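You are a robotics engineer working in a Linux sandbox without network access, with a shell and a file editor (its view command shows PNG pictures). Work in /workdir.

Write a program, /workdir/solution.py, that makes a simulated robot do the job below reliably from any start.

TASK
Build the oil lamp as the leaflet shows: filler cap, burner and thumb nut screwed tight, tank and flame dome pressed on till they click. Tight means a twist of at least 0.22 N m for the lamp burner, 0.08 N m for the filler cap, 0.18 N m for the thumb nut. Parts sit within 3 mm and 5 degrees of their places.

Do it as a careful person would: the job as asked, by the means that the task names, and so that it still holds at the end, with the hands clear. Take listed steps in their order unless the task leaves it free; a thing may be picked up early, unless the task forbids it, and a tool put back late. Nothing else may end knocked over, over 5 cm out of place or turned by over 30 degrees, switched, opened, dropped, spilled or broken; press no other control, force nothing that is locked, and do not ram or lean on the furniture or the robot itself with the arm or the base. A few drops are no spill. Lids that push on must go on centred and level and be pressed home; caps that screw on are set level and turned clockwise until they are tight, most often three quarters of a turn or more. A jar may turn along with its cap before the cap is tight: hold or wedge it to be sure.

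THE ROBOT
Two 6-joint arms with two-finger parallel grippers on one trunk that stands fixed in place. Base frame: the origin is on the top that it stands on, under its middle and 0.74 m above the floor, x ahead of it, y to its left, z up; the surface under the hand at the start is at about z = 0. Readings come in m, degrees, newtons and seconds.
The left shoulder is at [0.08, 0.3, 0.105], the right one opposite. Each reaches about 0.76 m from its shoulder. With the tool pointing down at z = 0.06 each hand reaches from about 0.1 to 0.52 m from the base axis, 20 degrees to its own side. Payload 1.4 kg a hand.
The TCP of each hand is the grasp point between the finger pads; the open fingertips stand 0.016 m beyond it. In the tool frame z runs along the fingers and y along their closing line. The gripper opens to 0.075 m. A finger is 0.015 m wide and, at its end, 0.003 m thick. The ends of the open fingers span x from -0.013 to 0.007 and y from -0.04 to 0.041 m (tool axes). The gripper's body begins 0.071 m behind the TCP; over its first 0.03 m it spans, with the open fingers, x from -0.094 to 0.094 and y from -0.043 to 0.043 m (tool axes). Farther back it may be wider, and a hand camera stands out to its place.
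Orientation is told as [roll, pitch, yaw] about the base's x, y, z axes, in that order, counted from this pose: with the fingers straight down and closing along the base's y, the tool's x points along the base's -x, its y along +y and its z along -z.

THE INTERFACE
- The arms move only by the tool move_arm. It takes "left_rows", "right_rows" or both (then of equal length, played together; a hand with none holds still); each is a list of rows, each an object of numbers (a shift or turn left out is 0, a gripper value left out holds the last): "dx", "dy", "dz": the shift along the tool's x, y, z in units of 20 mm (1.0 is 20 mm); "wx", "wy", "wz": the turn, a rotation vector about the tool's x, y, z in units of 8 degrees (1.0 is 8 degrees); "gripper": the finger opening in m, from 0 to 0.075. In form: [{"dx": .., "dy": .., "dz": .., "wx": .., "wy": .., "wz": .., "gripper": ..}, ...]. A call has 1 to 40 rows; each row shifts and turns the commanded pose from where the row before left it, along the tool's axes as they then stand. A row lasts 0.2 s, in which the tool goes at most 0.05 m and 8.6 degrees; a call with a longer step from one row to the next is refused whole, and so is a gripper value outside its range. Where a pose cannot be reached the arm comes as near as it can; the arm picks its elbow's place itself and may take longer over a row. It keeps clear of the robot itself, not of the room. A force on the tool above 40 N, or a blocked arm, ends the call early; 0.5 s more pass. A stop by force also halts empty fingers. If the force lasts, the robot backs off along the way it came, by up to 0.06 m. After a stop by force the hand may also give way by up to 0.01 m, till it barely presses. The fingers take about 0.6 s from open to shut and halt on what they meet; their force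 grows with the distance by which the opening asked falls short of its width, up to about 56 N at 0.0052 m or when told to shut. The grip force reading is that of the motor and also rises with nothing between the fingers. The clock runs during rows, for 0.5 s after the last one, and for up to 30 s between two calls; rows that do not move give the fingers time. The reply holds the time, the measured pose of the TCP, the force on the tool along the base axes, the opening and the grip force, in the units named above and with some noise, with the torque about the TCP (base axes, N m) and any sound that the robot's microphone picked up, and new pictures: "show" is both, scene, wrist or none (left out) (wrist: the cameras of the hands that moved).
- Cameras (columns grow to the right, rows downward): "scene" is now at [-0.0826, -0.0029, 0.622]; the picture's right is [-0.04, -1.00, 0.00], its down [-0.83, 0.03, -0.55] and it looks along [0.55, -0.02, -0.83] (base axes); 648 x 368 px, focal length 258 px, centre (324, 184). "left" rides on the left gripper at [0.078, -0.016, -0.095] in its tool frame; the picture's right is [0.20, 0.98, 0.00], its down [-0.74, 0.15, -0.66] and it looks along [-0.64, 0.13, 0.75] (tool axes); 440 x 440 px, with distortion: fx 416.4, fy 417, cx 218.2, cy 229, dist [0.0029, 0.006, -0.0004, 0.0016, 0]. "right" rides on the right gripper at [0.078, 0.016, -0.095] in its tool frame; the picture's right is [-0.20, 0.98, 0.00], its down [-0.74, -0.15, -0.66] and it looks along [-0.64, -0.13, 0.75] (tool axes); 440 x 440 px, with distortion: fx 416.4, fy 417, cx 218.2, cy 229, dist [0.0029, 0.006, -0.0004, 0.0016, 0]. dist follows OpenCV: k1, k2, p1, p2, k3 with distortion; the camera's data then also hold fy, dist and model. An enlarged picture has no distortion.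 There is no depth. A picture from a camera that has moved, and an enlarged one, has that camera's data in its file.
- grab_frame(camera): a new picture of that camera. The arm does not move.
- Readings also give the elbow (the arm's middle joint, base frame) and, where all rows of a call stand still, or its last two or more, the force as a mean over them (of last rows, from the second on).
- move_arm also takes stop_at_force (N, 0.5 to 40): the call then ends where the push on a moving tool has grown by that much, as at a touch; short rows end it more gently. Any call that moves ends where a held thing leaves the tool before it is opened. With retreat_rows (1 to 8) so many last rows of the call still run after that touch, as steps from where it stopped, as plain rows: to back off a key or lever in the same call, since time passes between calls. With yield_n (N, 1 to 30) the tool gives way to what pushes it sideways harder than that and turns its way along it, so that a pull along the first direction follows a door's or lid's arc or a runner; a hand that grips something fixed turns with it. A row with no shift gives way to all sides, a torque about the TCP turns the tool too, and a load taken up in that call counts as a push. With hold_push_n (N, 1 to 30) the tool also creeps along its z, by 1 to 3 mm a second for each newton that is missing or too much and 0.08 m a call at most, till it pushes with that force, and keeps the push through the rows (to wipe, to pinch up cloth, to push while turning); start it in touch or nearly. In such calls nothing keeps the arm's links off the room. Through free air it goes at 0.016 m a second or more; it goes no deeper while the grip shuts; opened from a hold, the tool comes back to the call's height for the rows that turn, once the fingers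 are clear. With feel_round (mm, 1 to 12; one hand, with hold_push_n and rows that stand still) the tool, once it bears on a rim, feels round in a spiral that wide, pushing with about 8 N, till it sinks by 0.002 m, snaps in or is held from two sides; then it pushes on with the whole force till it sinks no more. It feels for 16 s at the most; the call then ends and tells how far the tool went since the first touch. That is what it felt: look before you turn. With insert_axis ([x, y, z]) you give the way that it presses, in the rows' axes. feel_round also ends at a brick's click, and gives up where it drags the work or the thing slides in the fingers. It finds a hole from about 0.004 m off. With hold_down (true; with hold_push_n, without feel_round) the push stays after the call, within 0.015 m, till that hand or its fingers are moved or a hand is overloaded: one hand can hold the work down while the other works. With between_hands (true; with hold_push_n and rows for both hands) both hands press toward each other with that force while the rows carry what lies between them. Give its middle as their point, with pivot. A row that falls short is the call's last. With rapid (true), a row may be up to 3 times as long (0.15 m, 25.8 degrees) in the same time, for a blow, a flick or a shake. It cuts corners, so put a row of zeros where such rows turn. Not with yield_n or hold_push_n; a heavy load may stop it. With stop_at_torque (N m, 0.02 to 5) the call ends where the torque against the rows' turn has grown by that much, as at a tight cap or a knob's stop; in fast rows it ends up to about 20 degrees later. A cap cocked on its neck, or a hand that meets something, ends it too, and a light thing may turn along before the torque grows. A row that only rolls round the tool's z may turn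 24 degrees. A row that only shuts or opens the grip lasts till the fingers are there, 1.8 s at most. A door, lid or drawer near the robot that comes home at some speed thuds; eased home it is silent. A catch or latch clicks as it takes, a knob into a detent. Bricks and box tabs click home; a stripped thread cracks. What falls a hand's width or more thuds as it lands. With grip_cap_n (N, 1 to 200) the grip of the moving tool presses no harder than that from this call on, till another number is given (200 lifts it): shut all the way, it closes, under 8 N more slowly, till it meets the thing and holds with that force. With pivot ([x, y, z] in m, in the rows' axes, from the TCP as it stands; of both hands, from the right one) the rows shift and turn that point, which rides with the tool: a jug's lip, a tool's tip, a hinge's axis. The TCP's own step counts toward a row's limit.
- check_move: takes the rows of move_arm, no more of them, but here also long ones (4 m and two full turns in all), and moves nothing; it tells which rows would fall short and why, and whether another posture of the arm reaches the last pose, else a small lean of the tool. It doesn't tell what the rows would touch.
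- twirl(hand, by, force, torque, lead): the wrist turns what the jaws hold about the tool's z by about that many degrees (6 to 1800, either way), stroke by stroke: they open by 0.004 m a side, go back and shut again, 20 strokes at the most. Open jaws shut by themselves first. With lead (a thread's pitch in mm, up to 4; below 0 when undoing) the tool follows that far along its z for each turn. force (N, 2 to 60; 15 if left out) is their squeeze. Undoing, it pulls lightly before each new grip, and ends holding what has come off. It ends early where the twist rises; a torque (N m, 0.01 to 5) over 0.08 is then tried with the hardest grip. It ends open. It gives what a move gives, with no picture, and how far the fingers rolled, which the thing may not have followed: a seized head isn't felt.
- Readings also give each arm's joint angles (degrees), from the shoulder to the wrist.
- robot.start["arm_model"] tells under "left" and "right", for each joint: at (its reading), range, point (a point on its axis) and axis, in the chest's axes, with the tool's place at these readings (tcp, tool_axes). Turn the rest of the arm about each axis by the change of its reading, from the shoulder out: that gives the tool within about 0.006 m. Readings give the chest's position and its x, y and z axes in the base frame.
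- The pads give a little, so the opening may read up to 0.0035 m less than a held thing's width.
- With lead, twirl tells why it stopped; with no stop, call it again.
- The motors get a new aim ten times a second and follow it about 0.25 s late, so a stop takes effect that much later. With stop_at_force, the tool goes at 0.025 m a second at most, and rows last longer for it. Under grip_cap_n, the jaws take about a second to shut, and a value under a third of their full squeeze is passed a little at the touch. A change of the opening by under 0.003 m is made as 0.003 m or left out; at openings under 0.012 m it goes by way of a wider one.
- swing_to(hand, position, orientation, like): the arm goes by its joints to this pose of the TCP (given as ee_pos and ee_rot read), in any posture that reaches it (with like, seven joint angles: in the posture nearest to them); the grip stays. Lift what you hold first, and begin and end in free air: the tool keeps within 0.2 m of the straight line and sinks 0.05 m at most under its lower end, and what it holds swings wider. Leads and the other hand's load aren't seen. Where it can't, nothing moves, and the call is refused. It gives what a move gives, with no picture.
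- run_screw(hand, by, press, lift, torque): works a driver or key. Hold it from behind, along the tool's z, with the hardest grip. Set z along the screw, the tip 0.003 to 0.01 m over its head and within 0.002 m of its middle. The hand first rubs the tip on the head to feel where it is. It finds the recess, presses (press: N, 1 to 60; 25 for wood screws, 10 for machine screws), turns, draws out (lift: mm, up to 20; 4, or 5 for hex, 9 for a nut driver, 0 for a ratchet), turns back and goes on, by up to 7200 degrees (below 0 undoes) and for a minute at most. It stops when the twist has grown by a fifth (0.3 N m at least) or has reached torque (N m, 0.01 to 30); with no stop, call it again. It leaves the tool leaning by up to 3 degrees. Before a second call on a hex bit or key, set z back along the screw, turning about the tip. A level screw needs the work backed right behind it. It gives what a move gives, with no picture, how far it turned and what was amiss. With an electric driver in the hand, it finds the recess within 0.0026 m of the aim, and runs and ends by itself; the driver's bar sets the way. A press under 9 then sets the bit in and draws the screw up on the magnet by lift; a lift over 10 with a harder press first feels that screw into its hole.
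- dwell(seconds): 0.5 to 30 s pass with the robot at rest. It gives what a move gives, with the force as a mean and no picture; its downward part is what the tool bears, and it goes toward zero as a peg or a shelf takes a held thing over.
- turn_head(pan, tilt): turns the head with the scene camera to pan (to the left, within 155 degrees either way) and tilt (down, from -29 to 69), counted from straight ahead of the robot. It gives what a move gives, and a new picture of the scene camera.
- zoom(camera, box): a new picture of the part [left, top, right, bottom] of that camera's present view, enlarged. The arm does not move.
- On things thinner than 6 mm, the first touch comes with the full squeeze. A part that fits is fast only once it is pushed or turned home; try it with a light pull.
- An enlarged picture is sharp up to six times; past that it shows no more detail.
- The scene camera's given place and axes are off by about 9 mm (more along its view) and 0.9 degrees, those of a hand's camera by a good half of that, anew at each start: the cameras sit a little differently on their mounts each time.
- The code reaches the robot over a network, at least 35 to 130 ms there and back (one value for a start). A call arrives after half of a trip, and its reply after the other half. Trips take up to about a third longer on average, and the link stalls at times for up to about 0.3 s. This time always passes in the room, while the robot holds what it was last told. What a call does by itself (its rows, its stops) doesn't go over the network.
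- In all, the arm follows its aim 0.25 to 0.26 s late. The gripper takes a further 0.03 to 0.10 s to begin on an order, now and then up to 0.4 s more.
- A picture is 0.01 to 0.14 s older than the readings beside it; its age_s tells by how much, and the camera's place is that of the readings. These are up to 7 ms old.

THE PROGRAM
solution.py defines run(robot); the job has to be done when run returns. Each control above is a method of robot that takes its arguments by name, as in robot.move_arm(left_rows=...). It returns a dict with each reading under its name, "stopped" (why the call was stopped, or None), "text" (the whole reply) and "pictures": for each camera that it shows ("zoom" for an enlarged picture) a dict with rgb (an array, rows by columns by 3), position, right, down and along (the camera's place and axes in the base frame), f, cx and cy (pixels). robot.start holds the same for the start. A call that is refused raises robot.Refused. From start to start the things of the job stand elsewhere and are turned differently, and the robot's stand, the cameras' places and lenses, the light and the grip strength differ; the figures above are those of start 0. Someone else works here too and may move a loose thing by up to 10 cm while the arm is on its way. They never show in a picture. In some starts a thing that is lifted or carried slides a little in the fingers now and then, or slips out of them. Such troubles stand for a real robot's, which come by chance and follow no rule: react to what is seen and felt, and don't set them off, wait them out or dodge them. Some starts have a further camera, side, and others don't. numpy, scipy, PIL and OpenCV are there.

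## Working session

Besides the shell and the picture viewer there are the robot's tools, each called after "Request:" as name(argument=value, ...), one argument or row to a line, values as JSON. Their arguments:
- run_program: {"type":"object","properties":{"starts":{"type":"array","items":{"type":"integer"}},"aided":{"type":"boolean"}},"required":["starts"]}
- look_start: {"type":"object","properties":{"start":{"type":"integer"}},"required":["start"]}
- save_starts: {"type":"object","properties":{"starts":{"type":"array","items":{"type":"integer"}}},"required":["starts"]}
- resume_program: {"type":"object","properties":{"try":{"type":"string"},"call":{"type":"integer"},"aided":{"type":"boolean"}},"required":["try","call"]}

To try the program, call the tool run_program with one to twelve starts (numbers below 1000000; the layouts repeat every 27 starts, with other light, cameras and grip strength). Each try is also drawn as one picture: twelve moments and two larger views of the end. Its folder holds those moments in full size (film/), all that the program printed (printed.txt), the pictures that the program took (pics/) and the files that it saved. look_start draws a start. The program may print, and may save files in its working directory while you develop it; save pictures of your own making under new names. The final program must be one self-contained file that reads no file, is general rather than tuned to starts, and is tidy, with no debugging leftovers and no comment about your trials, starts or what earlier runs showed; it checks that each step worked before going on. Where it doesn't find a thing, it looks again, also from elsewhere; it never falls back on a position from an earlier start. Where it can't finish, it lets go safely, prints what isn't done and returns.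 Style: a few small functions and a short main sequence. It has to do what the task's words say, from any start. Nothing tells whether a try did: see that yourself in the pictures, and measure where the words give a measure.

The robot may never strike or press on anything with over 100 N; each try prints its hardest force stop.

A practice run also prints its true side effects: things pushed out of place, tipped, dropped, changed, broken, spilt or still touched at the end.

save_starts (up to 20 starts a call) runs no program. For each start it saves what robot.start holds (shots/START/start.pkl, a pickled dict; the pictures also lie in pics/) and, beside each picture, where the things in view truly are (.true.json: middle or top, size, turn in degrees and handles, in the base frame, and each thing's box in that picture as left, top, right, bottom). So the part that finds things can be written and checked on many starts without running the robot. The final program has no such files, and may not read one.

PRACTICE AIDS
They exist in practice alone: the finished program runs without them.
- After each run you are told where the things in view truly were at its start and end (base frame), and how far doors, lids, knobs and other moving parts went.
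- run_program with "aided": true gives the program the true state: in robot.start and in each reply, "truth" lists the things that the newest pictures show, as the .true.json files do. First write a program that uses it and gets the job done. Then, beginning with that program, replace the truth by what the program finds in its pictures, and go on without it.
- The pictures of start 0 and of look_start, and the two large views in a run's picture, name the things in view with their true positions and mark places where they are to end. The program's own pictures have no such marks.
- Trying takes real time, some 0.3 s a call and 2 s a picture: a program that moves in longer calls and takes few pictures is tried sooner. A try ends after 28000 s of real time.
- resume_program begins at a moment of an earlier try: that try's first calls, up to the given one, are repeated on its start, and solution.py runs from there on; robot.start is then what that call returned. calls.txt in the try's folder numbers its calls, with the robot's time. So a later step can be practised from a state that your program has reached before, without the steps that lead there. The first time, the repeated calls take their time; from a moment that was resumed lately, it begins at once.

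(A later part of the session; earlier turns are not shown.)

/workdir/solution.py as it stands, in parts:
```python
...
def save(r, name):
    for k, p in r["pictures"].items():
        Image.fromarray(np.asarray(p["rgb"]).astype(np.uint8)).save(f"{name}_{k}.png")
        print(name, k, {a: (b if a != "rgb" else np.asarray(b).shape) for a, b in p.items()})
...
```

View /tmp/leaf.png

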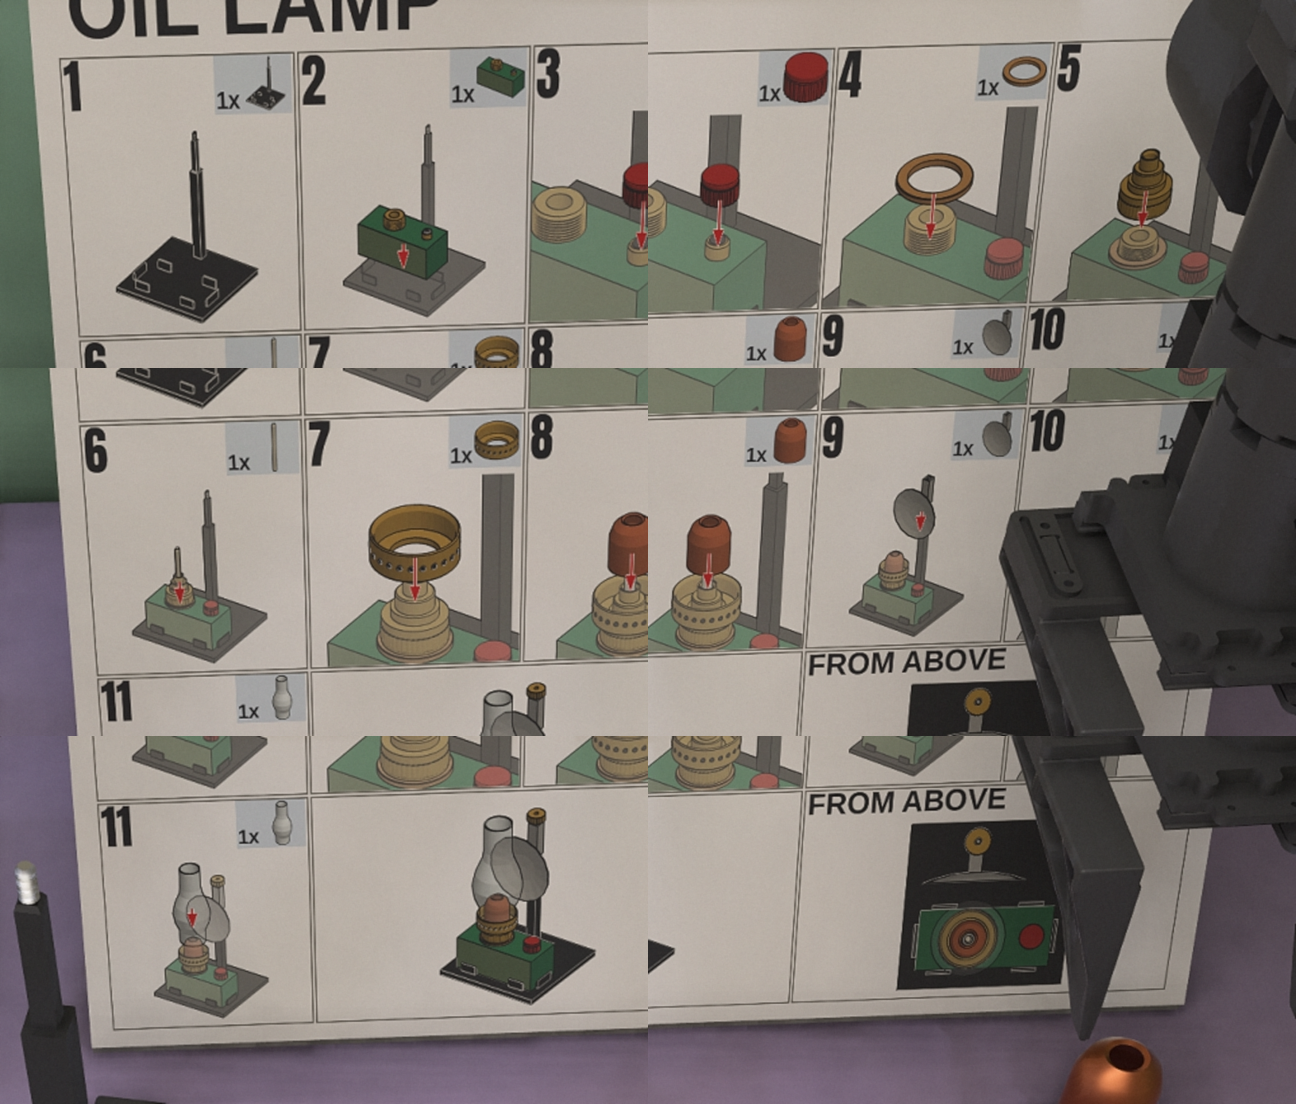

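View /tmp/o.png

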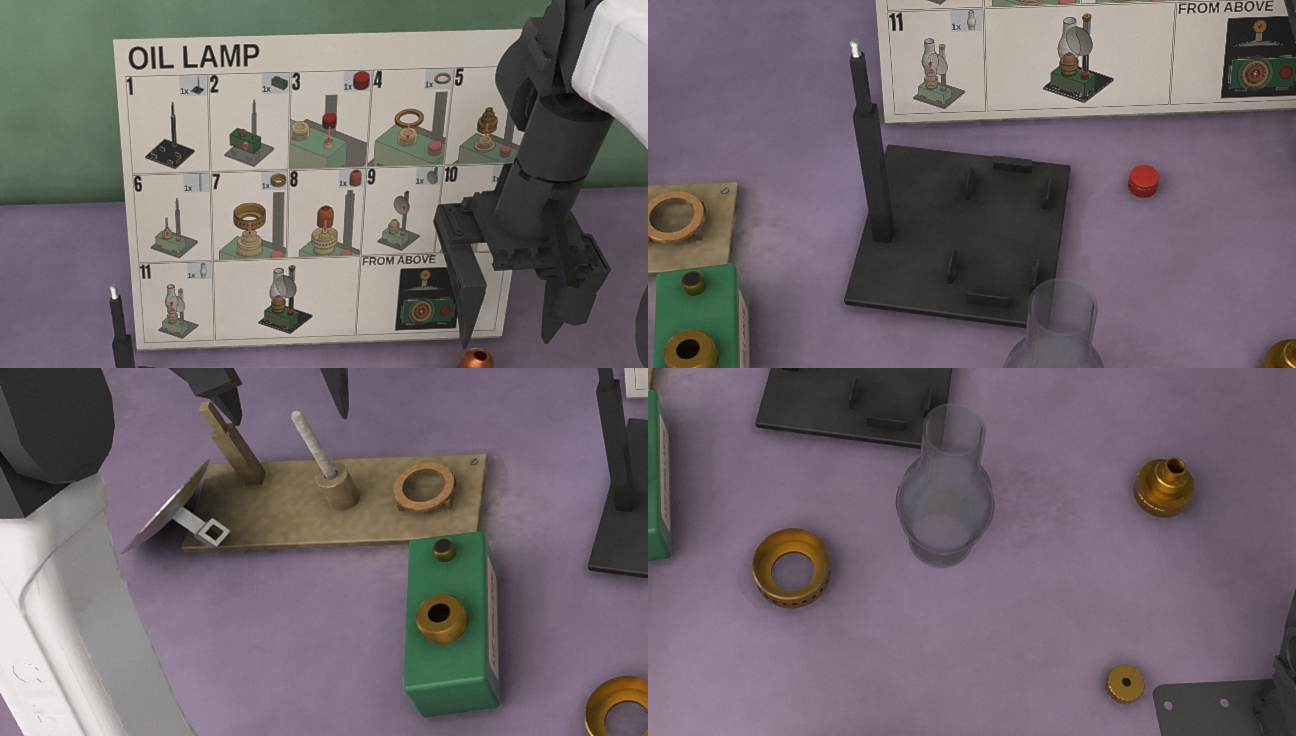

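View /workdir/runs/001_start0/film.png

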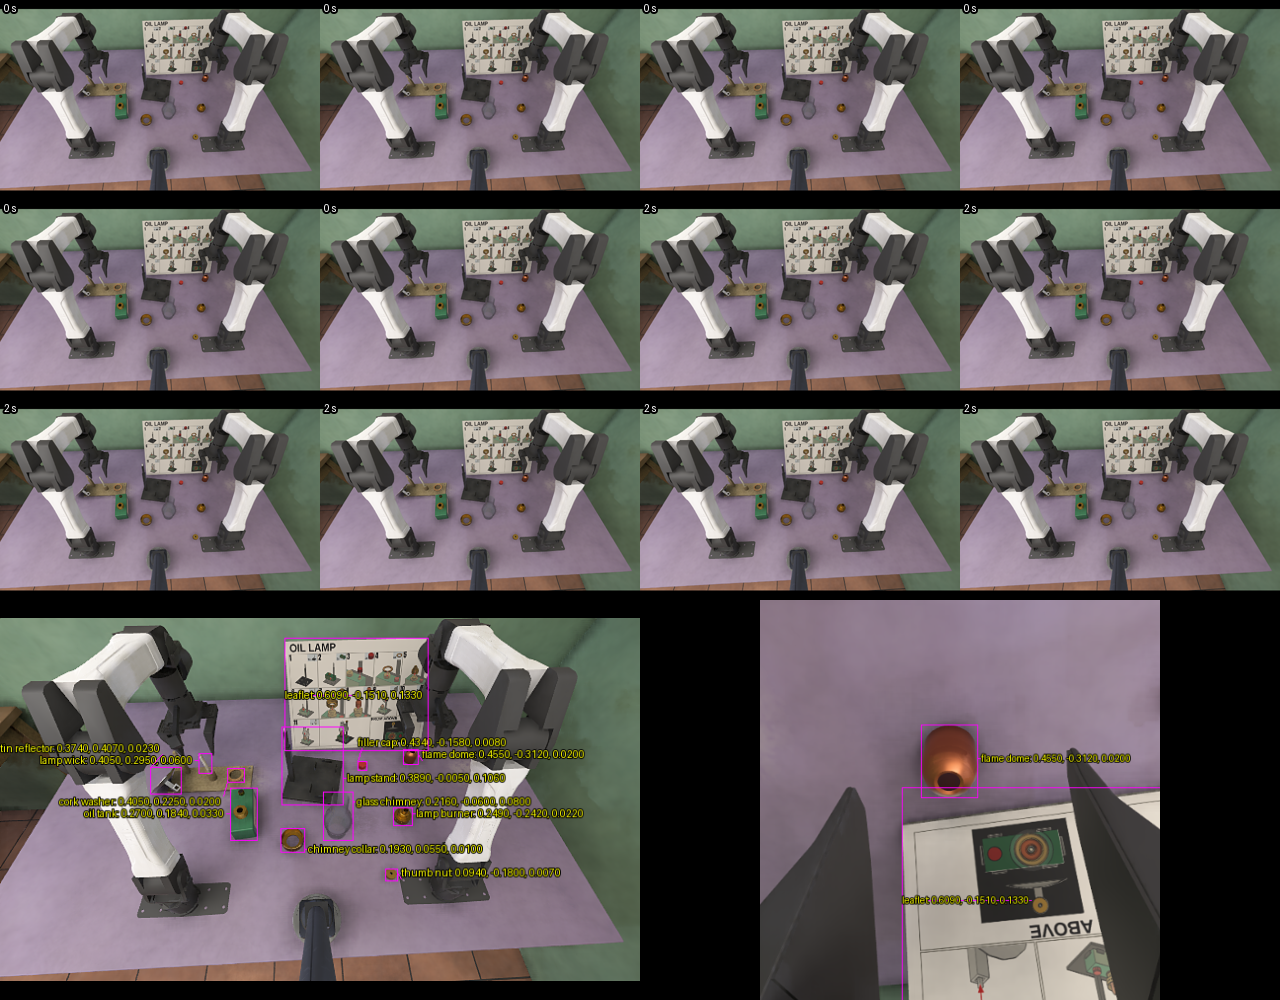

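```bash
cd /workdir; python3 -c "
import json,glob,pickle
for s in [0,1,2,3,4,6,7,8,9,10,11,12,13]:
    t=json.load(open(f'shots/{s}/pics/000_scene.true.json'))
    st=pickle.load(open(f'shots/{s}/start.pkl','rb'))
    print('---',s, list(st['pictures'].keys()), st['left_ee_pos'], st['right_ee_pos'], st['head pan, tilt'], st['chest position'], st['pictures']['scene']['position'],st['pictures']['scene']['f'])
    for a in t['things']: print('  %-15s'%a['name'],a['centre'],a['size'],a['yaw'],a['tilt'])
from PIL import Image
S=[1,2,3,4,6,7,8,9,10,11,12,13]
W=Image.new('RGB',(648*3,368*4))
for i,s in enumerate(S): W.paste(Image.open(f'shots/{s}/pics/000_scene.png'),((i%3)*648,(i//3)*368))
W.save('/tmp/o.png')
"
```

```text
--- 0 ['scene', 'right', 'left'] [0.3993, 0.2961, 0.1304] [0.3998, -0.2966, 0.1305] [-2.1, 56.6] [-0.0, -0.0001, 0.1052] [-0.0826 -0.0029  0.622 ] 257.8
  lamp stand      [0.389, -0.005, 0.106] [0.162, 0.158, 0.211] -11.0 0
  cork washer     [0.405, 0.225, 0.02] [0.05, 0.05, 0.004] -90.0 0
  lamp wick       [0.405, 0.295, 0.06] [0.009, 0.009, 0.104] -90.0 0
  chimney collar  [0.193, 0.055, 0.01] [0.058, 0.058, 0.02] -116.0 0
  glass chimney   [0.216, -0.06, 0.08] [0.072, 0.072, 0.16] 164.0 0
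  tin reflector   [0.374, 0.407, 0.023] [0.1, 0.046, 0.106] 147.0 45
  oil tank        [0.27, 0.184, 0.033] [0.13, 0.058, 0.066] 6.0 0
  lamp burner     [0.249, -0.242, 0.022] [0.044, 0.044, 0.044] -96.0 0
  flame dome      [0.455, -0.312, 0.02] [0.036, 0.036, 0.039] -34.0 0
  filler cap      [0.434, -0.158, 0.008] [0.025, 0.025, 0.015] 110.0 0
  thumb nut       [0.094, -0.18, 0.007] [0.026, 0.026, 0.014] -178.0 0
  leaflet         [0.609, -0.151, 0.133] [0.42, 0.193, 0.265] -90.0 0
--- 1 ['scene', 'right', 'left'] [0.3993, 0.297, 0.1303] [0.3992, -0.2969, 0.1311] [-2.1, 48.7] [-0.0001, 0.0001, 0.1049] [-0.0734 -0.0032  0.6332] 235.0
  lamp stand      [0.329, 0.144, 0.106] [0.162, 0.158, 0.211] -13.0 0
  cork washer     [0.405, 0.325, 0.02] [0.05, 0.05, 0.004] -90.0 0
  lamp wick       [0.405, 0.395, 0.06] [0.009, 0.009, 0.104] -90.0 0
  chimney collar  [0.145, -0.099, 0.01] [0.058, 0.058, 0.02] 32.0 0
  glass chimney   [0.427, -0.177, 0.08] [0.072, 0.072, 0.16] -145.0 0
  oil tank        [0.22, 0.34, 0.033] [0.13, 0.058, 0.066] 53.0 0
  lamp burner     [0.402, -0.04, 0.022] [0.044, 0.044, 0.044] 106.0 0
  flame dome      [0.374, -0.284, 0.02] [0.036, 0.036, 0.039] 78.0 0
  filler cap      [0.317, -0.052, 0.008] [0.025, 0.025, 0.015] 79.0 0
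  thumb nut       [0.234, -0.178, 0.007] [0.026, 0.026, 0.014] 35.0 0
  leaflet         [0.609, -0.153, 0.133] [0.42, 0.193, 0.265] -91.0 0
--- 2 ['scene', 'right', 'left'] [0.3994, 0.2966, 0.1189] [0.3996, -0.2975, 0.1305] [0.5, 60.5] [-0.0, -0.0, 0.1051] [-0.0875  0.0007  0.6169] 296.0
  lamp stand      [0.365, -0.037, 0.106] [0.162, 0.158, 0.211] -52.0 0
  cork washer     [0.269, 0.092, 0.02] [0.05, 0.05, 0.004] -45.0 0
  lamp wick       [0.219, 0.141, 0.06] [0.009, 0.009, 0.104] -45.0 0
  chimney collar  [0.354, -0.394, 0.01] [0.058, 0.058, 0.02] 175.0 0
  glass chimney   [0.581, -0.312, 0.08] [0.072, 0.072, 0.16] 38.0 0
  tin reflector   [0.036, 0.168, 0.022] [0.1, 0.046, 0.106] 68.0 90
  oil tank        [0.145, -0.07, 0.033] [0.13, 0.058, 0.066] -112.0 0
  lamp burner     [0.509, -0.165, 0.022] [0.044, 0.044, 0.044] 37.0 0
  flame dome      [0.254, -0.14, 0.02] [0.036, 0.036, 0.039] -83.0 0
  filler cap      [0.248, -0.223, 0.008] [0.025, 0.025, 0.015] -128.0 0
  thumb nut       [0.545, -0.239, 0.007] [0.026, 0.026, 0.014] -78.0 0
  leaflet         [0.642, 0.047, 0.133] [0.42, 0.193, 0.265] -43.0 0
--- 3 ['scene', 'right', 'left'] [0.3996, 0.2966, 0.1301] [0.3999, -0.2967, 0.1305] [22.4, 55.7] [0.0, -0.0001, 0.105] [-0.0873  0.03    0.6232] 257.9
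  lamp stand      [0.357, 0.254, 0.106] [0.162, 0.158, 0.211] 114.0 0
  cork washer     [0.404, 0.442, 0.016] [0.05, 0.05, 0.004] -88.0 14
  chimney collar  [0.267, -0.03, 0.01] [0.058, 0.058, 0.02] -67.0 0
  glass chimney   [0.442, -0.1, 0.08] [0.072, 0.072, 0.16] 166.0 0
  oil tank        [0.146, 0.455, 0.033] [0.13, 0.058, 0.066] 170.0 0
  lamp burner     [0.336, 0.101, 0.022] [0.044, 0.044, 0.044] 170.0 0
  flame dome      [0.304, -0.109, 0.02] [0.036, 0.036, 0.039] 120.0 0
  filler cap      [0.383, 0.001, 0.008] [0.025, 0.025, 0.015] -126.0 0
  thumb nut       [0.231, -0.185, 0.007] [0.026, 0.026, 0.014] -46.0 0
  leaflet         [0.612, 0.079, 0.133] [0.42, 0.193, 0.265] -89.0 0
--- 4 ['scene', 'right', 'left'] [0.3996, 0.2965, 0.1299] [0.3992, -0.2966, 0.1307] [-11.9, 51.6] [-0.0, 0.0, 0.105] [-0.0784 -0.0173  0.6289] 219.9
  lamp stand      [0.396, 0.047, 0.106] [0.162, 0.158, 0.211] 74.0 0
  cork washer     [0.405, 0.225, 0.02] [0.05, 0.05, 0.004] -90.0 0
  lamp wick       [0.405, 0.295, 0.06] [0.009, 0.009, 0.104] -90.0 0
  chimney collar  [0.391, -0.125, 0.01] [0.058, 0.058, 0.02] -35.0 0
  glass chimney   [0.274, -0.416, 0.08] [0.072, 0.072, 0.16] -50.0 0
  tin reflector   [0.471, 0.29, 0.016] [0.1, 0.046, 0.106] 153.0 52
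  oil tank        [0.198, 0.207, 0.033] [0.13, 0.058, 0.066] 8.0 0
  lamp burner     [0.262, -0.198, 0.022] [0.044, 0.044, 0.044] 63.0 0
  flame dome      [0.435, -0.292, 0.02] [0.036, 0.036, 0.039] -20.0 0
  filler cap      [0.317, -0.127, 0.008] [0.025, 0.025, 0.015] 173.0 0
  thumb nut       [0.2, -0.107, 0.007] [0.026, 0.026, 0.014] 82.0 0
  leaflet         [0.625, -0.097, 0.133] [0.42, 0.193, 0.265] -87.0 0
--- 6 ['scene', 'right', 'left'] [0.3995, 0.2965, 0.1306] [0.3996, -0.2969, 0.1305] [-0.5, 59.7] [0.0001, 0.0002, 0.105] [-8.650e-02 -6.000e-04  6.179e-01] 276.8
  lamp stand      [0.182, 0.107, 0.106] [0.162, 0.158, 0.211] -86.0 0
  cork washer     [0.405, 0.325, 0.02] [0.05, 0.05, 0.004] -90.0 0
  lamp wick       [0.405, 0.395, 0.06] [0.009, 0.009, 0.104] -90.0 0
  chimney collar  [0.347, 0.017, 0.01] [0.058, 0.058, 0.02] -15.0 0
  glass chimney   [0.438, -0.222, 0.08] [0.072, 0.072, 0.16] 28.0 0
  tin reflector   [0.524, 0.393, 0.016] [0.1, 0.046, 0.106] -160.0 52
  oil tank        [0.503, 0.204, 0.033] [0.13, 0.058, 0.066] -168.0 0
  lamp burner     [0.327, 0.223, 0.022] [0.044, 0.044, 0.044] 27.0 0
  flame dome      [0.198, -0.127, 0.02] [0.036, 0.036, 0.039] 7.0 0
  filler cap      [0.309, -0.243, 0.008] [0.025, 0.025, 0.015] 117.0 0
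  thumb nut       [0.164, -0.223, 0.007] [0.026, 0.026, 0.014] -83.0 0
  leaflet         [0.634, -0.122, 0.133] [0.42, 0.193, 0.265] -93.0 0
--- 7 ['scene', 'right', 'left'] [0.3994, 0.2967, 0.1228] [0.3998, -0.297, 0.1308] [22.2, 58.6] [-0.0, -0.0001, 0.105] [-0.0907  0.0283  0.6192] 270.9
  lamp stand      [0.366, 0.074, 0.106] [0.162, 0.158, 0.211] 170.0 0
  cork washer     [0.355, 0.275, 0.02] [0.05, 0.05, 0.004] -90.0 0
  lamp wick       [0.355, 0.345, 0.06] [0.009, 0.009, 0.104] -90.0 0
  chimney collar  [0.215, 0.218, 0.01] [0.058, 0.058, 0.02] -74.0 0
  glass chimney   [0.099, -0.121, 0.08] [0.072, 0.072, 0.16] -25.0 0
  tin reflector   [0.268, 0.476, 0.016] [0.1, 0.046, 0.106] -54.0 52
  oil tank        [0.486, 0.259, 0.033] [0.13, 0.058, 0.066] 169.0 0
  lamp burner     [0.343, -0.069, 0.022] [0.044, 0.044, 0.044] -53.0 0
  flame dome      [0.423, -0.163, 0.02] [0.036, 0.036, 0.039] 17.0 0
  filler cap      [0.381, -0.217, 0.008] [0.025, 0.025, 0.015] 90.0 0
  thumb nut       [0.114, -0.227, 0.007] [0.026, 0.026, 0.014] -85.0 0
  leaflet         [0.603, -0.075, 0.133] [0.42, 0.193, 0.265] -88.0 0
--- 8 ['scene', 'right', 'left'] [0.3997, 0.2965, 0.1297] [0.3083, -0.297, 0.1302] [7.6, 51.7] [-0.0001, 0.0, 0.1052] [-0.0775  0.0111  0.6287] 233.2
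  lamp stand      [0.178, 0.035, 0.106] [0.162, 0.158, 0.211] 122.0 0
  cork washer     [0.406, 0.238, 0.016] [0.05, 0.05, 0.004] -93.0 14
  lamp wick       [0.405, 0.295, 0.06] [0.009, 0.009, 0.104] -90.0 0
  chimney collar  [0.226, -0.341, 0.01] [0.058, 0.058, 0.02] -90.0 0
  glass chimney   [0.429, -0.244, 0.08] [0.072, 0.072, 0.16] 27.0 0
  tin reflector   [0.416, 0.441, 0.016] [0.1, 0.046, 0.106] 118.0 52
  oil tank        [0.441, 0.1, 0.033] [0.13, 0.058, 0.066] -5.0 0
  lamp burner     [0.191, -0.425, 0.022] [0.044, 0.044, 0.044] 18.0 0
  flame dome      [0.318, -0.138, 0.02] [0.036, 0.036, 0.039] 118.0 0
  filler cap      [0.244, -0.136, 0.008] [0.025, 0.025, 0.015] -32.0 0
  thumb nut       [0.411, 0.005, 0.007] [0.026, 0.026, 0.014] -159.0 0
  leaflet         [0.644, -0.204, 0.133] [0.42, 0.193, 0.265] -84.0 0
--- 9 ['scene', 'right', 'left'] [0.3991, 0.2968, 0.1331] [0.3995, -0.297, 0.1305] [-5.9, 57.2] [-0.0001, 0.0, 0.1051] [-0.0838 -0.0078  0.6211] 247.4
  lamp stand      [0.366, -0.075, 0.106] [0.162, 0.158, 0.211] -14.0 0
  cork washer     [0.405, 0.125, 0.02] [0.05, 0.05, 0.004] -90.0 0
  lamp wick       [0.405, 0.195, 0.06] [0.009, 0.009, 0.104] -90.0 0
  chimney collar  [0.458, -0.291, 0.01] [0.058, 0.058, 0.02] 162.0 0
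  glass chimney   [0.308, -0.503, 0.08] [0.072, 0.072, 0.16] -62.0 0
  tin reflector   [0.505, 0.277, 0.016] [0.1, 0.046, 0.106] 25.0 52
  oil tank        [0.176, 0.184, 0.033] [0.13, 0.058, 0.066] 54.0 0
  lamp burner     [0.33, -0.253, 0.022] [0.044, 0.044, 0.044] -115.0 0
  flame dome      [0.227, 0.026, 0.02] [0.036, 0.036, 0.039] 42.0 0
  filler cap      [0.263, -0.257, 0.008] [0.025, 0.025, 0.015] 126.0 0
  thumb nut       [0.514, 0.006, 0.007] [0.026, 0.026, 0.014] -101.0 0
  leaflet         [0.637, -0.271, 0.133] [0.42, 0.193, 0.265] -88.0 0
--- 10 ['scene', 'right', 'left'] [0.3998, 0.2963, 0.1248] [0.2405, -0.4629, 0.1308] [7.7, 55.8] [-0.0002, 0.0, 0.105] [-0.0822  0.0105  0.6231] 305.1
  lamp stand      [0.37, 0.08, 0.106] [0.162, 0.158, 0.211] -35.0 0
  cork washer     [0.598, 0.239, 0.01] [0.05, 0.05, 0.004] -135.0 0
  lamp wick       [0.636, 0.276, 0.06] [0.009, 0.009, 0.104] -135.0 0
  chimney collar  [0.171, -0.249, 0.01] [0.058, 0.058, 0.02] -129.0 0
  glass chimney   [0.244, -0.055, 0.08] [0.072, 0.072, 0.16] 23.0 0
  tin reflector   [0.584, 0.363, 0.016] [0.1, 0.046, 0.106] -96.0 52
  oil tank        [0.395, 0.302, 0.033] [0.13, 0.058, 0.066] 1.0 0
  lamp burner     [0.057, 0.074, 0.022] [0.044, 0.044, 0.044] 63.0 0
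  flame dome      [0.216, -0.176, 0.02] [0.036, 0.036, 0.039] -121.0 0
  filler cap      [0.126, 0.022, 0.008] [0.025, 0.025, 0.015] 145.0 0
  thumb nut       [0.174, 0.123, 0.007] [0.026, 0.026, 0.014] -175.0 0
  leaflet         [0.452, -0.225, 0.133] [0.42, 0.193, 0.265] -135.0 0
--- 11 ['scene', 'right', 'left'] [0.3999, 0.2964, 0.134] [0.3999, -0.297, 0.1307] [-9.4, 54.0] [0.0001, 0.0, 0.105] [-0.0804 -0.0131  0.6255] 239.0
  lamp stand      [0.303, -0.075, 0.106] [0.162, 0.158, 0.211] -88.0 0
  cork washer     [0.405, 0.125, 0.02] [0.05, 0.05, 0.004] -90.0 0
  lamp wick       [0.405, 0.195, 0.06] [0.009, 0.009, 0.104] -90.0 0
  chimney collar  [0.344, -0.256, 0.01] [0.058, 0.058, 0.02] 13.0 0
  glass chimney   [0.24, -0.387, 0.08] [0.072, 0.072, 0.16] -89.0 0
  tin reflector   [0.535, 0.274, 0.016] [0.1, 0.046, 0.106] -53.0 52
  oil tank        [0.162, 0.121, 0.033] [0.13, 0.058, 0.066] -54.0 0
  lamp burner     [0.433, -0.272, 0.022] [0.044, 0.044, 0.044] -158.0 0
  flame dome      [0.246, -0.279, 0.02] [0.036, 0.036, 0.039] 68.0 0
  filler cap      [0.355, -0.458, 0.008] [0.025, 0.025, 0.015] 108.0 0
  thumb nut       [0.479, 0.01, 0.007] [0.026, 0.026, 0.014] 81.0 0
  leaflet         [0.632, -0.271, 0.133] [0.42, 0.193, 0.265] -100.0 0
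--- 12 ['scene', 'right', 'left'] [0.3996, 0.2966, 0.1337] [0.3997, -0.2965, 0.1308] [-17.3, 52.5] [0.0, -0.0001, 0.1051] [-0.0813 -0.0246  0.6277] 246.2
  lamp stand      [0.391, -0.162, 0.106] [0.162, 0.158, 0.211] 100.0 0
  cork washer     [0.405, 0.025, 0.02] [0.05, 0.05, 0.004] -90.0 0
  lamp wick       [0.405, 0.095, 0.06] [0.009, 0.009, 0.104] -90.0 0
  chimney collar  [0.206, -0.474, 0.01] [0.058, 0.058, 0.02] 59.0 0
  glass chimney   [0.478, -0.485, 0.08] [0.072, 0.072, 0.16] -134.0 0
  tin reflector   [0.29, 0.057, 0.016] [0.1, 0.046, 0.106] 9.0 52
  oil tank        [0.146, 0.157, 0.033] [0.13, 0.058, 0.066] 22.0 0
  lamp burner     [0.208, -0.215, 0.022] [0.044, 0.044, 0.044] -29.0 0
  flame dome      [0.255, -0.304, 0.02] [0.036, 0.036, 0.039] 29.0 0
  filler cap      [0.374, -0.327, 0.008] [0.025, 0.025, 0.015] 175.0 0
  thumb nut       [0.438, -0.316, 0.007] [0.026, 0.026, 0.014] -147.0 0
  leaflet         [0.651, -0.395, 0.133] [0.42, 0.193, 0.265] -90.0 0
--- 13 ['scene', 'right', 'left'] [0.4, 0.2962, 0.1297] [0.3995, -0.2969, 0.1304] [-9.7, 56.4] [-0.0, 0.0001, 0.105] [-0.0833 -0.0131  0.6223] 261.2
  lamp stand      [0.394, -0.045, 0.106] [0.162, 0.158, 0.211] -120.0 0
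  cork washer     [0.405, 0.125, 0.02] [0.05, 0.05, 0.004] -90.0 0
  lamp wick       [0.405, 0.195, 0.06] [0.009, 0.009, 0.104] -90.0 0
  chimney collar  [0.278, -0.23, 0.01] [0.058, 0.058, 0.02] 132.0 0
  glass chimney   [0.374, -0.38, 0.08] [0.072, 0.072, 0.16] -128.0 0
  tin reflector   [0.245, 0.267, 0.016] [0.1, 0.046, 0.106] -39.0 52
  oil tank        [0.152, 0.044, 0.033] [0.13, 0.058, 0.066] 130.0 0
  lamp burner     [0.481, -0.327, 0.022] [0.044, 0.044, 0.044] -48.0 0
  flame dome      [0.392, -0.229, 0.02] [0.036, 0.036, 0.039] -85.0 0
  filler cap      [0.474, -0.23, 0.008] [0.025, 0.025, 0.015] 14.0 0
  thumb nut       [0.204, -0.059, 0.007] [0.026, 0.026, 0.014] -167.0 0
  leaflet         [0.658, -0.222, 0.133] [0.42, 0.193, 0.265] -94.0 0
```

View /tmp/o.png

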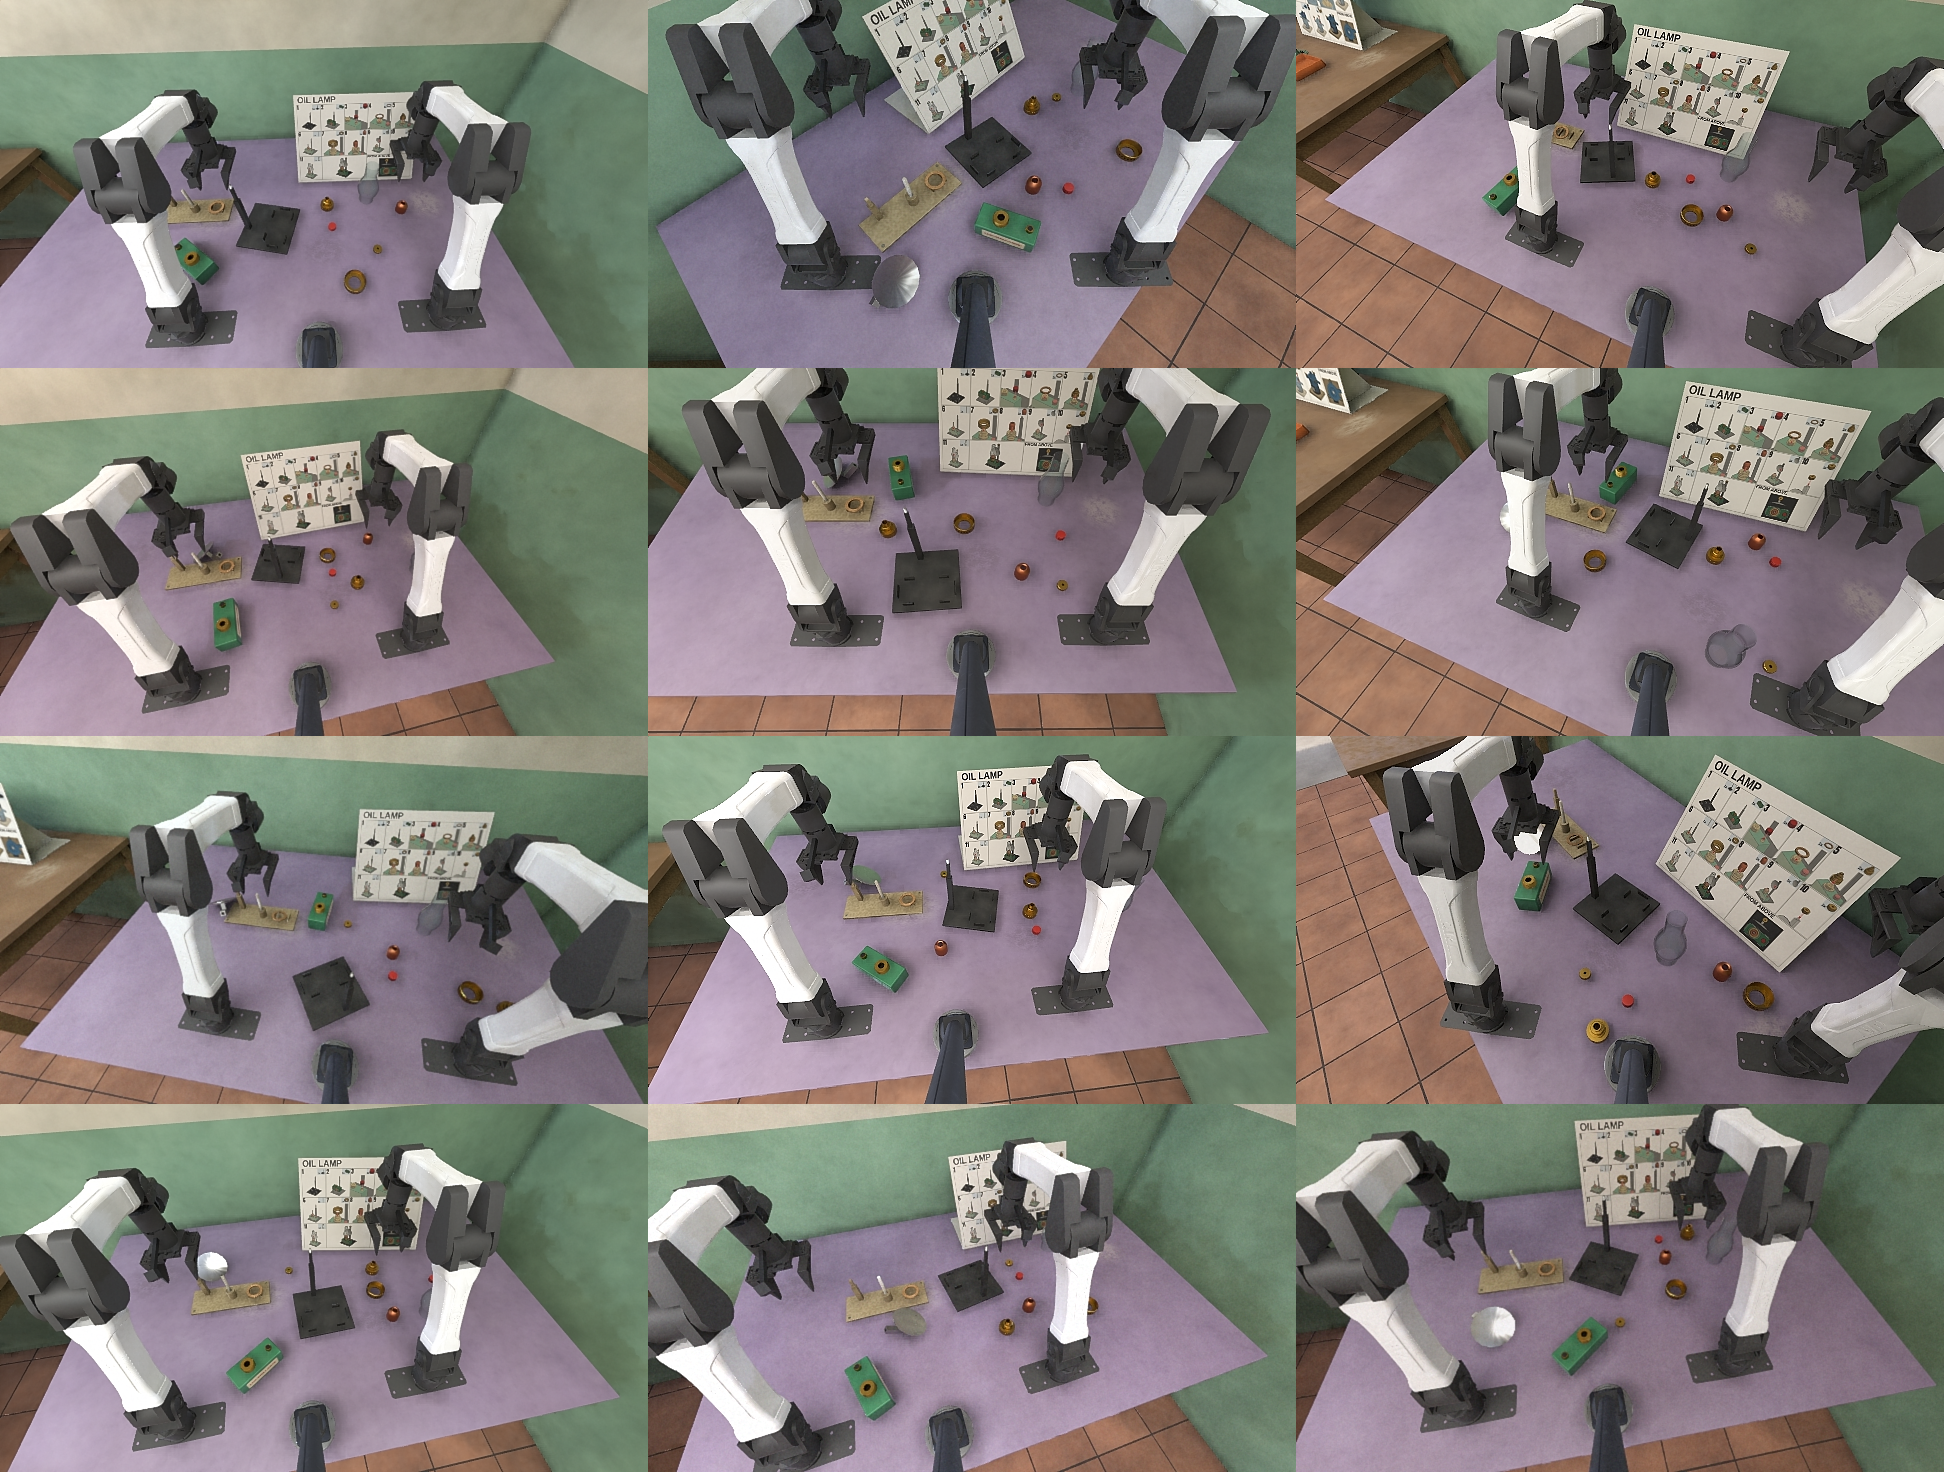

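```bash
mkdir -p /workdir/dev; cd /workdir/dev; cat > k0.py <<'EOF'
import pickle, numpy as np
from scipy.spatial.transform import Rotation as Ro
np.set_printoptions(precision=4, suppress=True, linewidth=150)
for s in [0,1,2,10]:
    st=pickle.load(open(f'../shots/{s}/start.pkl','rb'))
    for h in ['left','right']:
        m=st['arm_model'][h]
        # bring to canonical: q = [0,0,0,90,90,90,0]
        q=np.array([0,0,0,90,90,90,0.])
        P=np.array(m['point']);A=np.array(m['axis']);tcp=np.array(m['tcp']);T=np.array(m['tool_axes'])
        for i in range(7):
            if i==2: continue
            R=Ro.from_rotvec(A[i]/np.linalg.norm(A[i])*np.radians(q[i]-m['at'][i])).as_matrix()
            c=P[i].copy()
            P[i+1:]=(P[i+1:]-c)@R.T+c;A[i+1:]=A[i+1:]@R.T;tcp=R@(tcp-c)+c;T=T@R.T
        print(s,h,P[[0,1,3,4,5,6]].ravel(),tcp)
        if s==0: print(A[[0,1,3,4,5,6]].ravel(),T.ravel(), m['range'])
        p=st['pictures'][h]
        Rt=np.array(m['tool_axes']).T
        print('   cam',Rt.T@(p['position']-np.array(st[h+'_ee_pos'])),Rt.T@p['right'],Rt.T@p['down'],Rt.T@p['along'],p['f'],p.get('fy'),p['cx'],p['cy'],p.get('dist'),p['rgb'].shape)
EOF
python3 k0.py; python3 -c "import cv2,scipy,numpy;print(cv2.__version__,scipy.__version__,numpy.__version__)"; python3 -c "import matplotlib; print('mpl')"; python3 -c "import numba"; which gcc g++ cc; cat ../runs/001_start0/calls.txt | head -5
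```

```text
0 left [ 0.06    0.3    -0.0409  0.08    0.3     0.      0.08    0.3     0.264   0.325   0.3     0.3239  0.3645  0.3     0.25    0.325   0.3     0.2147] [0.281  0.3    0.0837]
[ 0.      0.     -1.      0.0001  1.      0.      0.0001  1.     -0.      0.0001  1.     -0.      1.     -0.0001 -0.0002  0.0002 -0.      1.    ] [-1.      0.0001  0.0002 -0.      1.     -0.     -0.0002  0.     -1.    ] [[-148.0, 173.0], [-88.0, 118.0], [0.0, 0.0], [2.0, 175.0], [-88.0, 88.0], [2.0, 178.0], [-118.0, 118.0]]
   cam [ 0.077  -0.0161 -0.0948] [ 0.2035  0.9791 -0.0017] [-0.7388  0.1524 -0.6564] [-0.6424  0.1348  0.7544] 416.4 417.0 218.2 229.0 [ 0.0029  0.006  -0.0004  0.0016  0.    ] (440, 440, 3)
0 right [ 0.06   -0.3    -0.0409  0.08   -0.3     0.      0.08   -0.3     0.264   0.325  -0.3     0.324   0.3645 -0.2999  0.2501  0.325  -0.3     0.2147] [ 0.281  -0.3     0.0838]
[ 0.      0.      1.     -0.0001  1.      0.     -0.0001  1.      0.     -0.0001  1.      0.     -1.     -0.0001 -0.      0.0001  0.0001 -1.    ] [-1.     -0.     -0.0001 -0.      1.      0.0001  0.0001  0.0001 -1.    ] [[-148.0, 173.0], [-88.0, 118.0], [0.0, 0.0], [2.0, 175.0], [-88.0, 88.0], [2.0, 178.0], [-118.0, 118.0]]
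   cam [ 0.0774  0.0154 -0.0953] [-0.2022  0.9793 -0.0012] [-0.739  -0.1533 -0.656 ] [-0.6426 -0.1317  0.7547] 416.4 417.0 218.2 229.0 [ 0.0029  0.006  -0.0004  0.0016  0.    ] (440, 440, 3)
1 left [ 0.06    0.3    -0.0409  0.08    0.3     0.      0.0799  0.2999  0.264   0.325   0.2999  0.324   0.3645  0.3     0.25    0.325   0.3     0.2147] [0.281  0.3    0.0837]
   cam [ 0.0778 -0.017  -0.0951] [0.2024 0.9792 0.0003] [-0.7381  0.1527 -0.6572] [-0.6437  0.1328  0.7537] 416.4 417.0 218.2 229.0 [ 0.0029  0.006  -0.0004  0.0016  0.    ] (440, 440, 3)
1 right [ 0.06   -0.3    -0.0409  0.08   -0.3     0.      0.08   -0.3     0.264   0.325  -0.2999  0.324   0.3645 -0.3     0.25    0.3251 -0.2999  0.2147] [ 0.2811 -0.3     0.0837]
   cam [ 0.0786  0.0161 -0.0948] [-0.2036  0.979  -0.0002] [-0.7377 -0.1536 -0.6574] [-0.6436 -0.1338  0.7535] 416.4 417.0 218.2 229.0 [ 0.0029  0.006  -0.0004  0.0016  0.    ] (440, 440, 3)
2 left [ 0.06    0.3    -0.0409  0.08    0.3     0.      0.0799  0.3     0.2641  0.3249  0.3     0.324   0.3644  0.3     0.2501  0.325   0.3     0.2147] [0.281  0.3    0.0837]
   cam [ 0.0781 -0.0167 -0.0952] [ 0.2033  0.979  -0.0009] [-0.7386  0.1527 -0.6566] [-0.6427  0.134   0.7543] 416.4 417.0 218.2 229.0 [ 0.0029  0.006  -0.0004  0.0016  0.    ] (440, 440, 3)
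2 right [ 0.06   -0.3    -0.0409  0.08   -0.3     0.      0.08   -0.3     0.264   0.325  -0.3     0.324   0.3645 -0.2999  0.25    0.325  -0.3     0.2147] [ 0.281  -0.3     0.0837]
   cam [ 0.0786  0.0162 -0.0953] [-0.2026  0.9794 -0.0007] [-0.7386 -0.1533 -0.6564] [-0.6429 -0.1325  0.7545] 416.4 417.0 218.2 229.0 [ 0.0029  0.006  -0.0004  0.0016  0.    ] (440, 440, 3)
10 left [ 0.06    0.3    -0.0409  0.08    0.3     0.      0.08    0.3     0.264   0.325   0.3     0.3241  0.3644  0.2999  0.25    0.3249  0.3     0.2148] [0.281  0.3    0.0837]
   cam [ 0.0768 -0.0159 -0.0949] [0.2023 0.9793 0.0003] [-0.7385  0.1527 -0.6567] [-0.6431  0.1326  0.7541] 416.4 417.0 218.2 229.0 [ 0.0029  0.006  -0.0004  0.0016  0.    ] (440, 440, 3)
10 right [ 0.06   -0.3    -0.0409  0.08   -0.3     0.      0.08   -0.3     0.264   0.325  -0.3     0.324   0.3644 -0.3     0.25    0.325  -0.3     0.2147] [ 0.281  -0.3     0.0838]
   cam [ 0.0779  0.0153 -0.095 ] [-0.2034  0.9791  0.0002] [-0.7384 -0.1533 -0.6565] [-0.643  -0.1337  0.7542] 416.4 417.0 218.2 229.0 [ 0.0029  0.006  -0.0004  0.0016  0.    ] (440, 440, 3)
4.12.0 1.16.1 2.3.5
1 0.1 s zoom
2 0.3 s zoom
3 0.6 s zoom
4 0.8 s zoom
5 1.1 s zoomTraceback (most recent call last):
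  File "<string>", line 1, in <module>
    import matplotlib; print('mpl')
    ^^^^^^^^^^^^^^^^^
ModuleNotFoundError: No module named 'matplotlib'
Traceback (most recent call last):
  File "<string>", line 1, in <module>
    import numba
ModuleNotFoundError: No module named 'numba'
which: no gcc in (/usr/local/sbin:/usr/local/bin:/usr/sbin:/usr/bin:/sbin:/bin)
which: no g++ in (/usr/local/sbin:/usr/local/bin:/usr/sbin:/usr/bin:/sbin:/bin)
which: no cc in (/usr/local/sbin:/usr/local/bin:/usr/sbin:/usr/bin:/sbin:/bin)
```

```bash
cd /workdir/dev; cat > kin.py <<'EOF'
import numpy as np
from scipy.spatial.transform import Rotation as Ro
np.set_printoptions(precision=4, suppress=True, linewidth=170)
DOWN=np.diag([-1.,1.,-1.])
LO=np.array([-148,-88,2,-88,2,-118.]);HI=np.array([173,118,175,88,178,118.])
SG={'left':-1,'right':1}
def rx(a):
    c,s=np.cos(np.radians(a)),np.sin(np.radians(a));return np.array([[1,0,0],[0,c,-s],[0,s,c]])
def ry(a):
    c,s=np.cos(np.radians(a)),np.sin(np.radians(a));return np.array([[c,0,s],[0,1,0],[-s,0,c]])
def rz(a):
    c,s=np.cos(np.radians(a)),np.sin(np.radians(a));return np.array([[c,-s,0],[s,c,0],[0,0,1]])
def pose(R,p):
    T=np.eye(4);T[:3,:3]=R;T[:3,3]=p;return T
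def inv(T):
    return pose(T[:3,:3].T,-T[:3,:3].T@T[:3,3])
def rpy2R(r): return rz(r[2])@ry(r[1])@rx(r[0])@DOWN
def R2rpy(R): return Ro.from_matrix(R@DOWN).as_euler('xyz',degrees=True)
def fk(h,q,links=False):
    s=SG[h]
    B=rz(s*q[0]);sh=np.array([0.06,-0.3*s,0.105])+B@[0.02,0,0]
    el=sh+B@ry(q[1])@[0,0,0.264]
    wr=el+B@ry(q[1]+q[2]-90)@[0.245,0,0.06]
    P=B@ry(q[1]+q[2]+q[3]-180)
    w=wr+P@[0,0,-0.074]
    R=P@rx(-s*(q[4]-90))@rz(-s*q[5])@DOWN
    T=pose(R,w+R@[0.044,0,0.1663])
    return (T,sh,el,wr,w) if links else T
def ik(h,T):
    s=SG[h];R=T[:3,:3];w=T[:3,3]-R@[0.044,0,0.1663]-[0.06,-0.3*s,0.105]
    az=np.degrees(np.arctan2(w[1],w[0]))
    M=rz(-az)@R@DOWN
    b=np.degrees(np.arcsin(np.clip(-M[1,2],-1,1)));a=np.degrees(np.arctan2(M[0,2],M[2,2]));c=np.degrees(np.arctan2(M[1,0],M[1,1]))
    v=rz(-az)@w-[0.02,0,0]-ry(a)@[0,0,-0.074]
    L1=0.264;L2=np.hypot(0.245,0.06);d=np.hypot(v[0],v[2])
    cb=(d*d-L1*L1-L2*L2)/(2*L1*L2)
    if abs(cb)>1: return None
    bend=np.arccos(cb)
    q2=np.degrees(np.arctan2(v[0],v[2])-np.arctan2(L2*np.sin(bend),L1+L2*np.cos(bend)))
    q3=np.degrees(bend+np.arctan2(0.06,0.245))
    return np.array([s*az,q2,q3,a+180-q2-q3,90-s*b,-s*c])
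def margin(q): return -99 if q is None else float(np.minimum(q-LO,HI-q).min())
def qof(r,h): return np.delete(np.array(r[h+'_joint angles']),2)
CAM={}
for h,s in SG.items():
    Rm=np.array([[-0.2029*s,0.9792,0],[-0.7385,-0.153*s,-0.6567],[-0.643,-0.1332*s,0.7542]]).T
    U,_,V=np.linalg.svd(Rm);CAM[h]=pose(U@V,[0.078,0.016*s,-0.095])
def campose(p): 
    U,_,V=np.linalg.svd(np.array([p['right'],p['down'],p['along']]).T);return pose(U@V,p['position'])
def toolR(az,tilt,spin):
    """fingers tilted from straight down towards azimuth az, then spun about own axis"""
    return rz(az)@ry(-tilt)@rz(spin)@DOWN
def look_pose(h,target,az,el,dist):
    """camera stands at azimuth az / elevation el seen from target; best roll"""
    d=-np.array([np.cos(np.radians(el))*np.cos(np.radians(az)),np.cos(np.radians(el))*np.sin(np.radians(az)),np.sin(np.radians(el))])
    best=None
    for roll in range(0,360,10):
        x=np.cross(d,[0,0,1.]) if abs(d[2])<0.999 else np.array([1.,0,0]);x/=np.linalg.norm(x)
        C=pose(np.array([x,np.cross(d,x),d]).T@rz(roll),np.array(target)-dist*d)
        T=C@inv(CAM[h]);m=margin(ik(h,T))
        if best is None or m>best[0]: best=(m,T,roll)
    return best
if __name__=='__main__':
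    import pickle
    st=pickle.load(open('../shots/10/start.pkl','rb'))
    for h in SG:
        q=qof(st,h);T=fk(h,q);print(q,T[:3,3],st[h+'_ee_pos'],R2rpy(T[:3,:3]),st[h+'_ee_rot'],ik(h,T))
    rng=np.random.default_rng(0)
    for i in range(5):
        q=rng.uniform([-90,0,40,-60,20,-100],[90,60,120,60,160,100]);print(q-ik('left',fk('left',q)))
    # min tilt needed at height z, distance r from base axis
    for z in [0.01,0.06,0.1,0.15,0.18,0.21,0.25,0.3]:
        out=[]
        for r in np.arange(0.1,0.75,0.05):
            ok=[t for t in range(-40,121,2) if margin(ik('right',pose(toolR(0,t,0),[0.06+r,-0.3,z])))>3]
            out.append('%4d..%-4d'%(ok[0],ok[-1]) if ok else '    --    ')
        print('%.2f'%z,''.join(out))
    print('    ',''.join('   %.2f   '%r for r in np.arange(0.1,0.75,0.05)))
EOF
python3 kin.py
```

```text
[ 0.3 24.7 74.4 80.4 89.6  0.8] [0.3998 0.2964 0.1247] [0.3998, 0.2963, 0.1248] [-0.4069 -0.4944  0.5   ] [-0.4, -0.5, 0.6] [ 0.3 24.7 74.4 80.4 89.6  0.8]
[-36.1   0.6 102.6  76.3  89.6 -36.6] [ 0.2406 -0.4627  0.1307] [0.2405, -0.4629, 0.1308] [ 0.023  -0.6399  0.5016] [0.0, -0.6, 0.5] [-36.1   0.6 102.6  76.3  89.6 -36.6]
[ 0.  0. -0.  0.  0. -0.]
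[ 0.  0. -0. -0.  0.  0.]
[0. 0. 0. 0. 0. 0.]
[ 0. -0.  0.  0.  0. -0.]
[ 0. -0. -0.  0.  0.  0.]
0.01  -40..36   -40..48   -40..48   -36..54   -26..62   -20..76   -10..80    -2..82     8..86    20..92    30..96    42..104   56..116 
0.06  -40..42   -40..52   -32..64   -26..64   -18..70   -12..84    -4..86     4..88    12..92    24..96    34..102   46..108   58..118 
0.10  -22..48   -22..58   -20..68   -16..74   -10..78    -6..88     0..92     8..94    16..96    28..100   38..104   50..112   62..120 
0.15   10..50    -2..64    -4..76    -4..86     0..88     4..98     8..100   14..100   24..102   34..106   44..110   54..116   66..120 
0.18   22..50    10..70     6..80     4..94     6..96    10..106   14..104   20..104   28..106   38..110   46..114   58..118   70..120 
0.21   32..50    20..74    14..84    12..102   12..102   16..110   18..108   24..108   32..110   42..112   50..116   60..120   72..120 
0.25   42..50    30..74    24..92    22..110   22..112   22..116   26..114   32..114   38..116   48..118   56..120   66..120   78..120 
0.30     --      42..74    36..104   32..120   32..120   32..120   36..120   40..120   48..120   56..120   64..120   74..120   86..120 
        0.10      0.15      0.20      0.25      0.30      0.35      0.40      0.45      0.50      0.55      0.60      0.65      0.70   
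```

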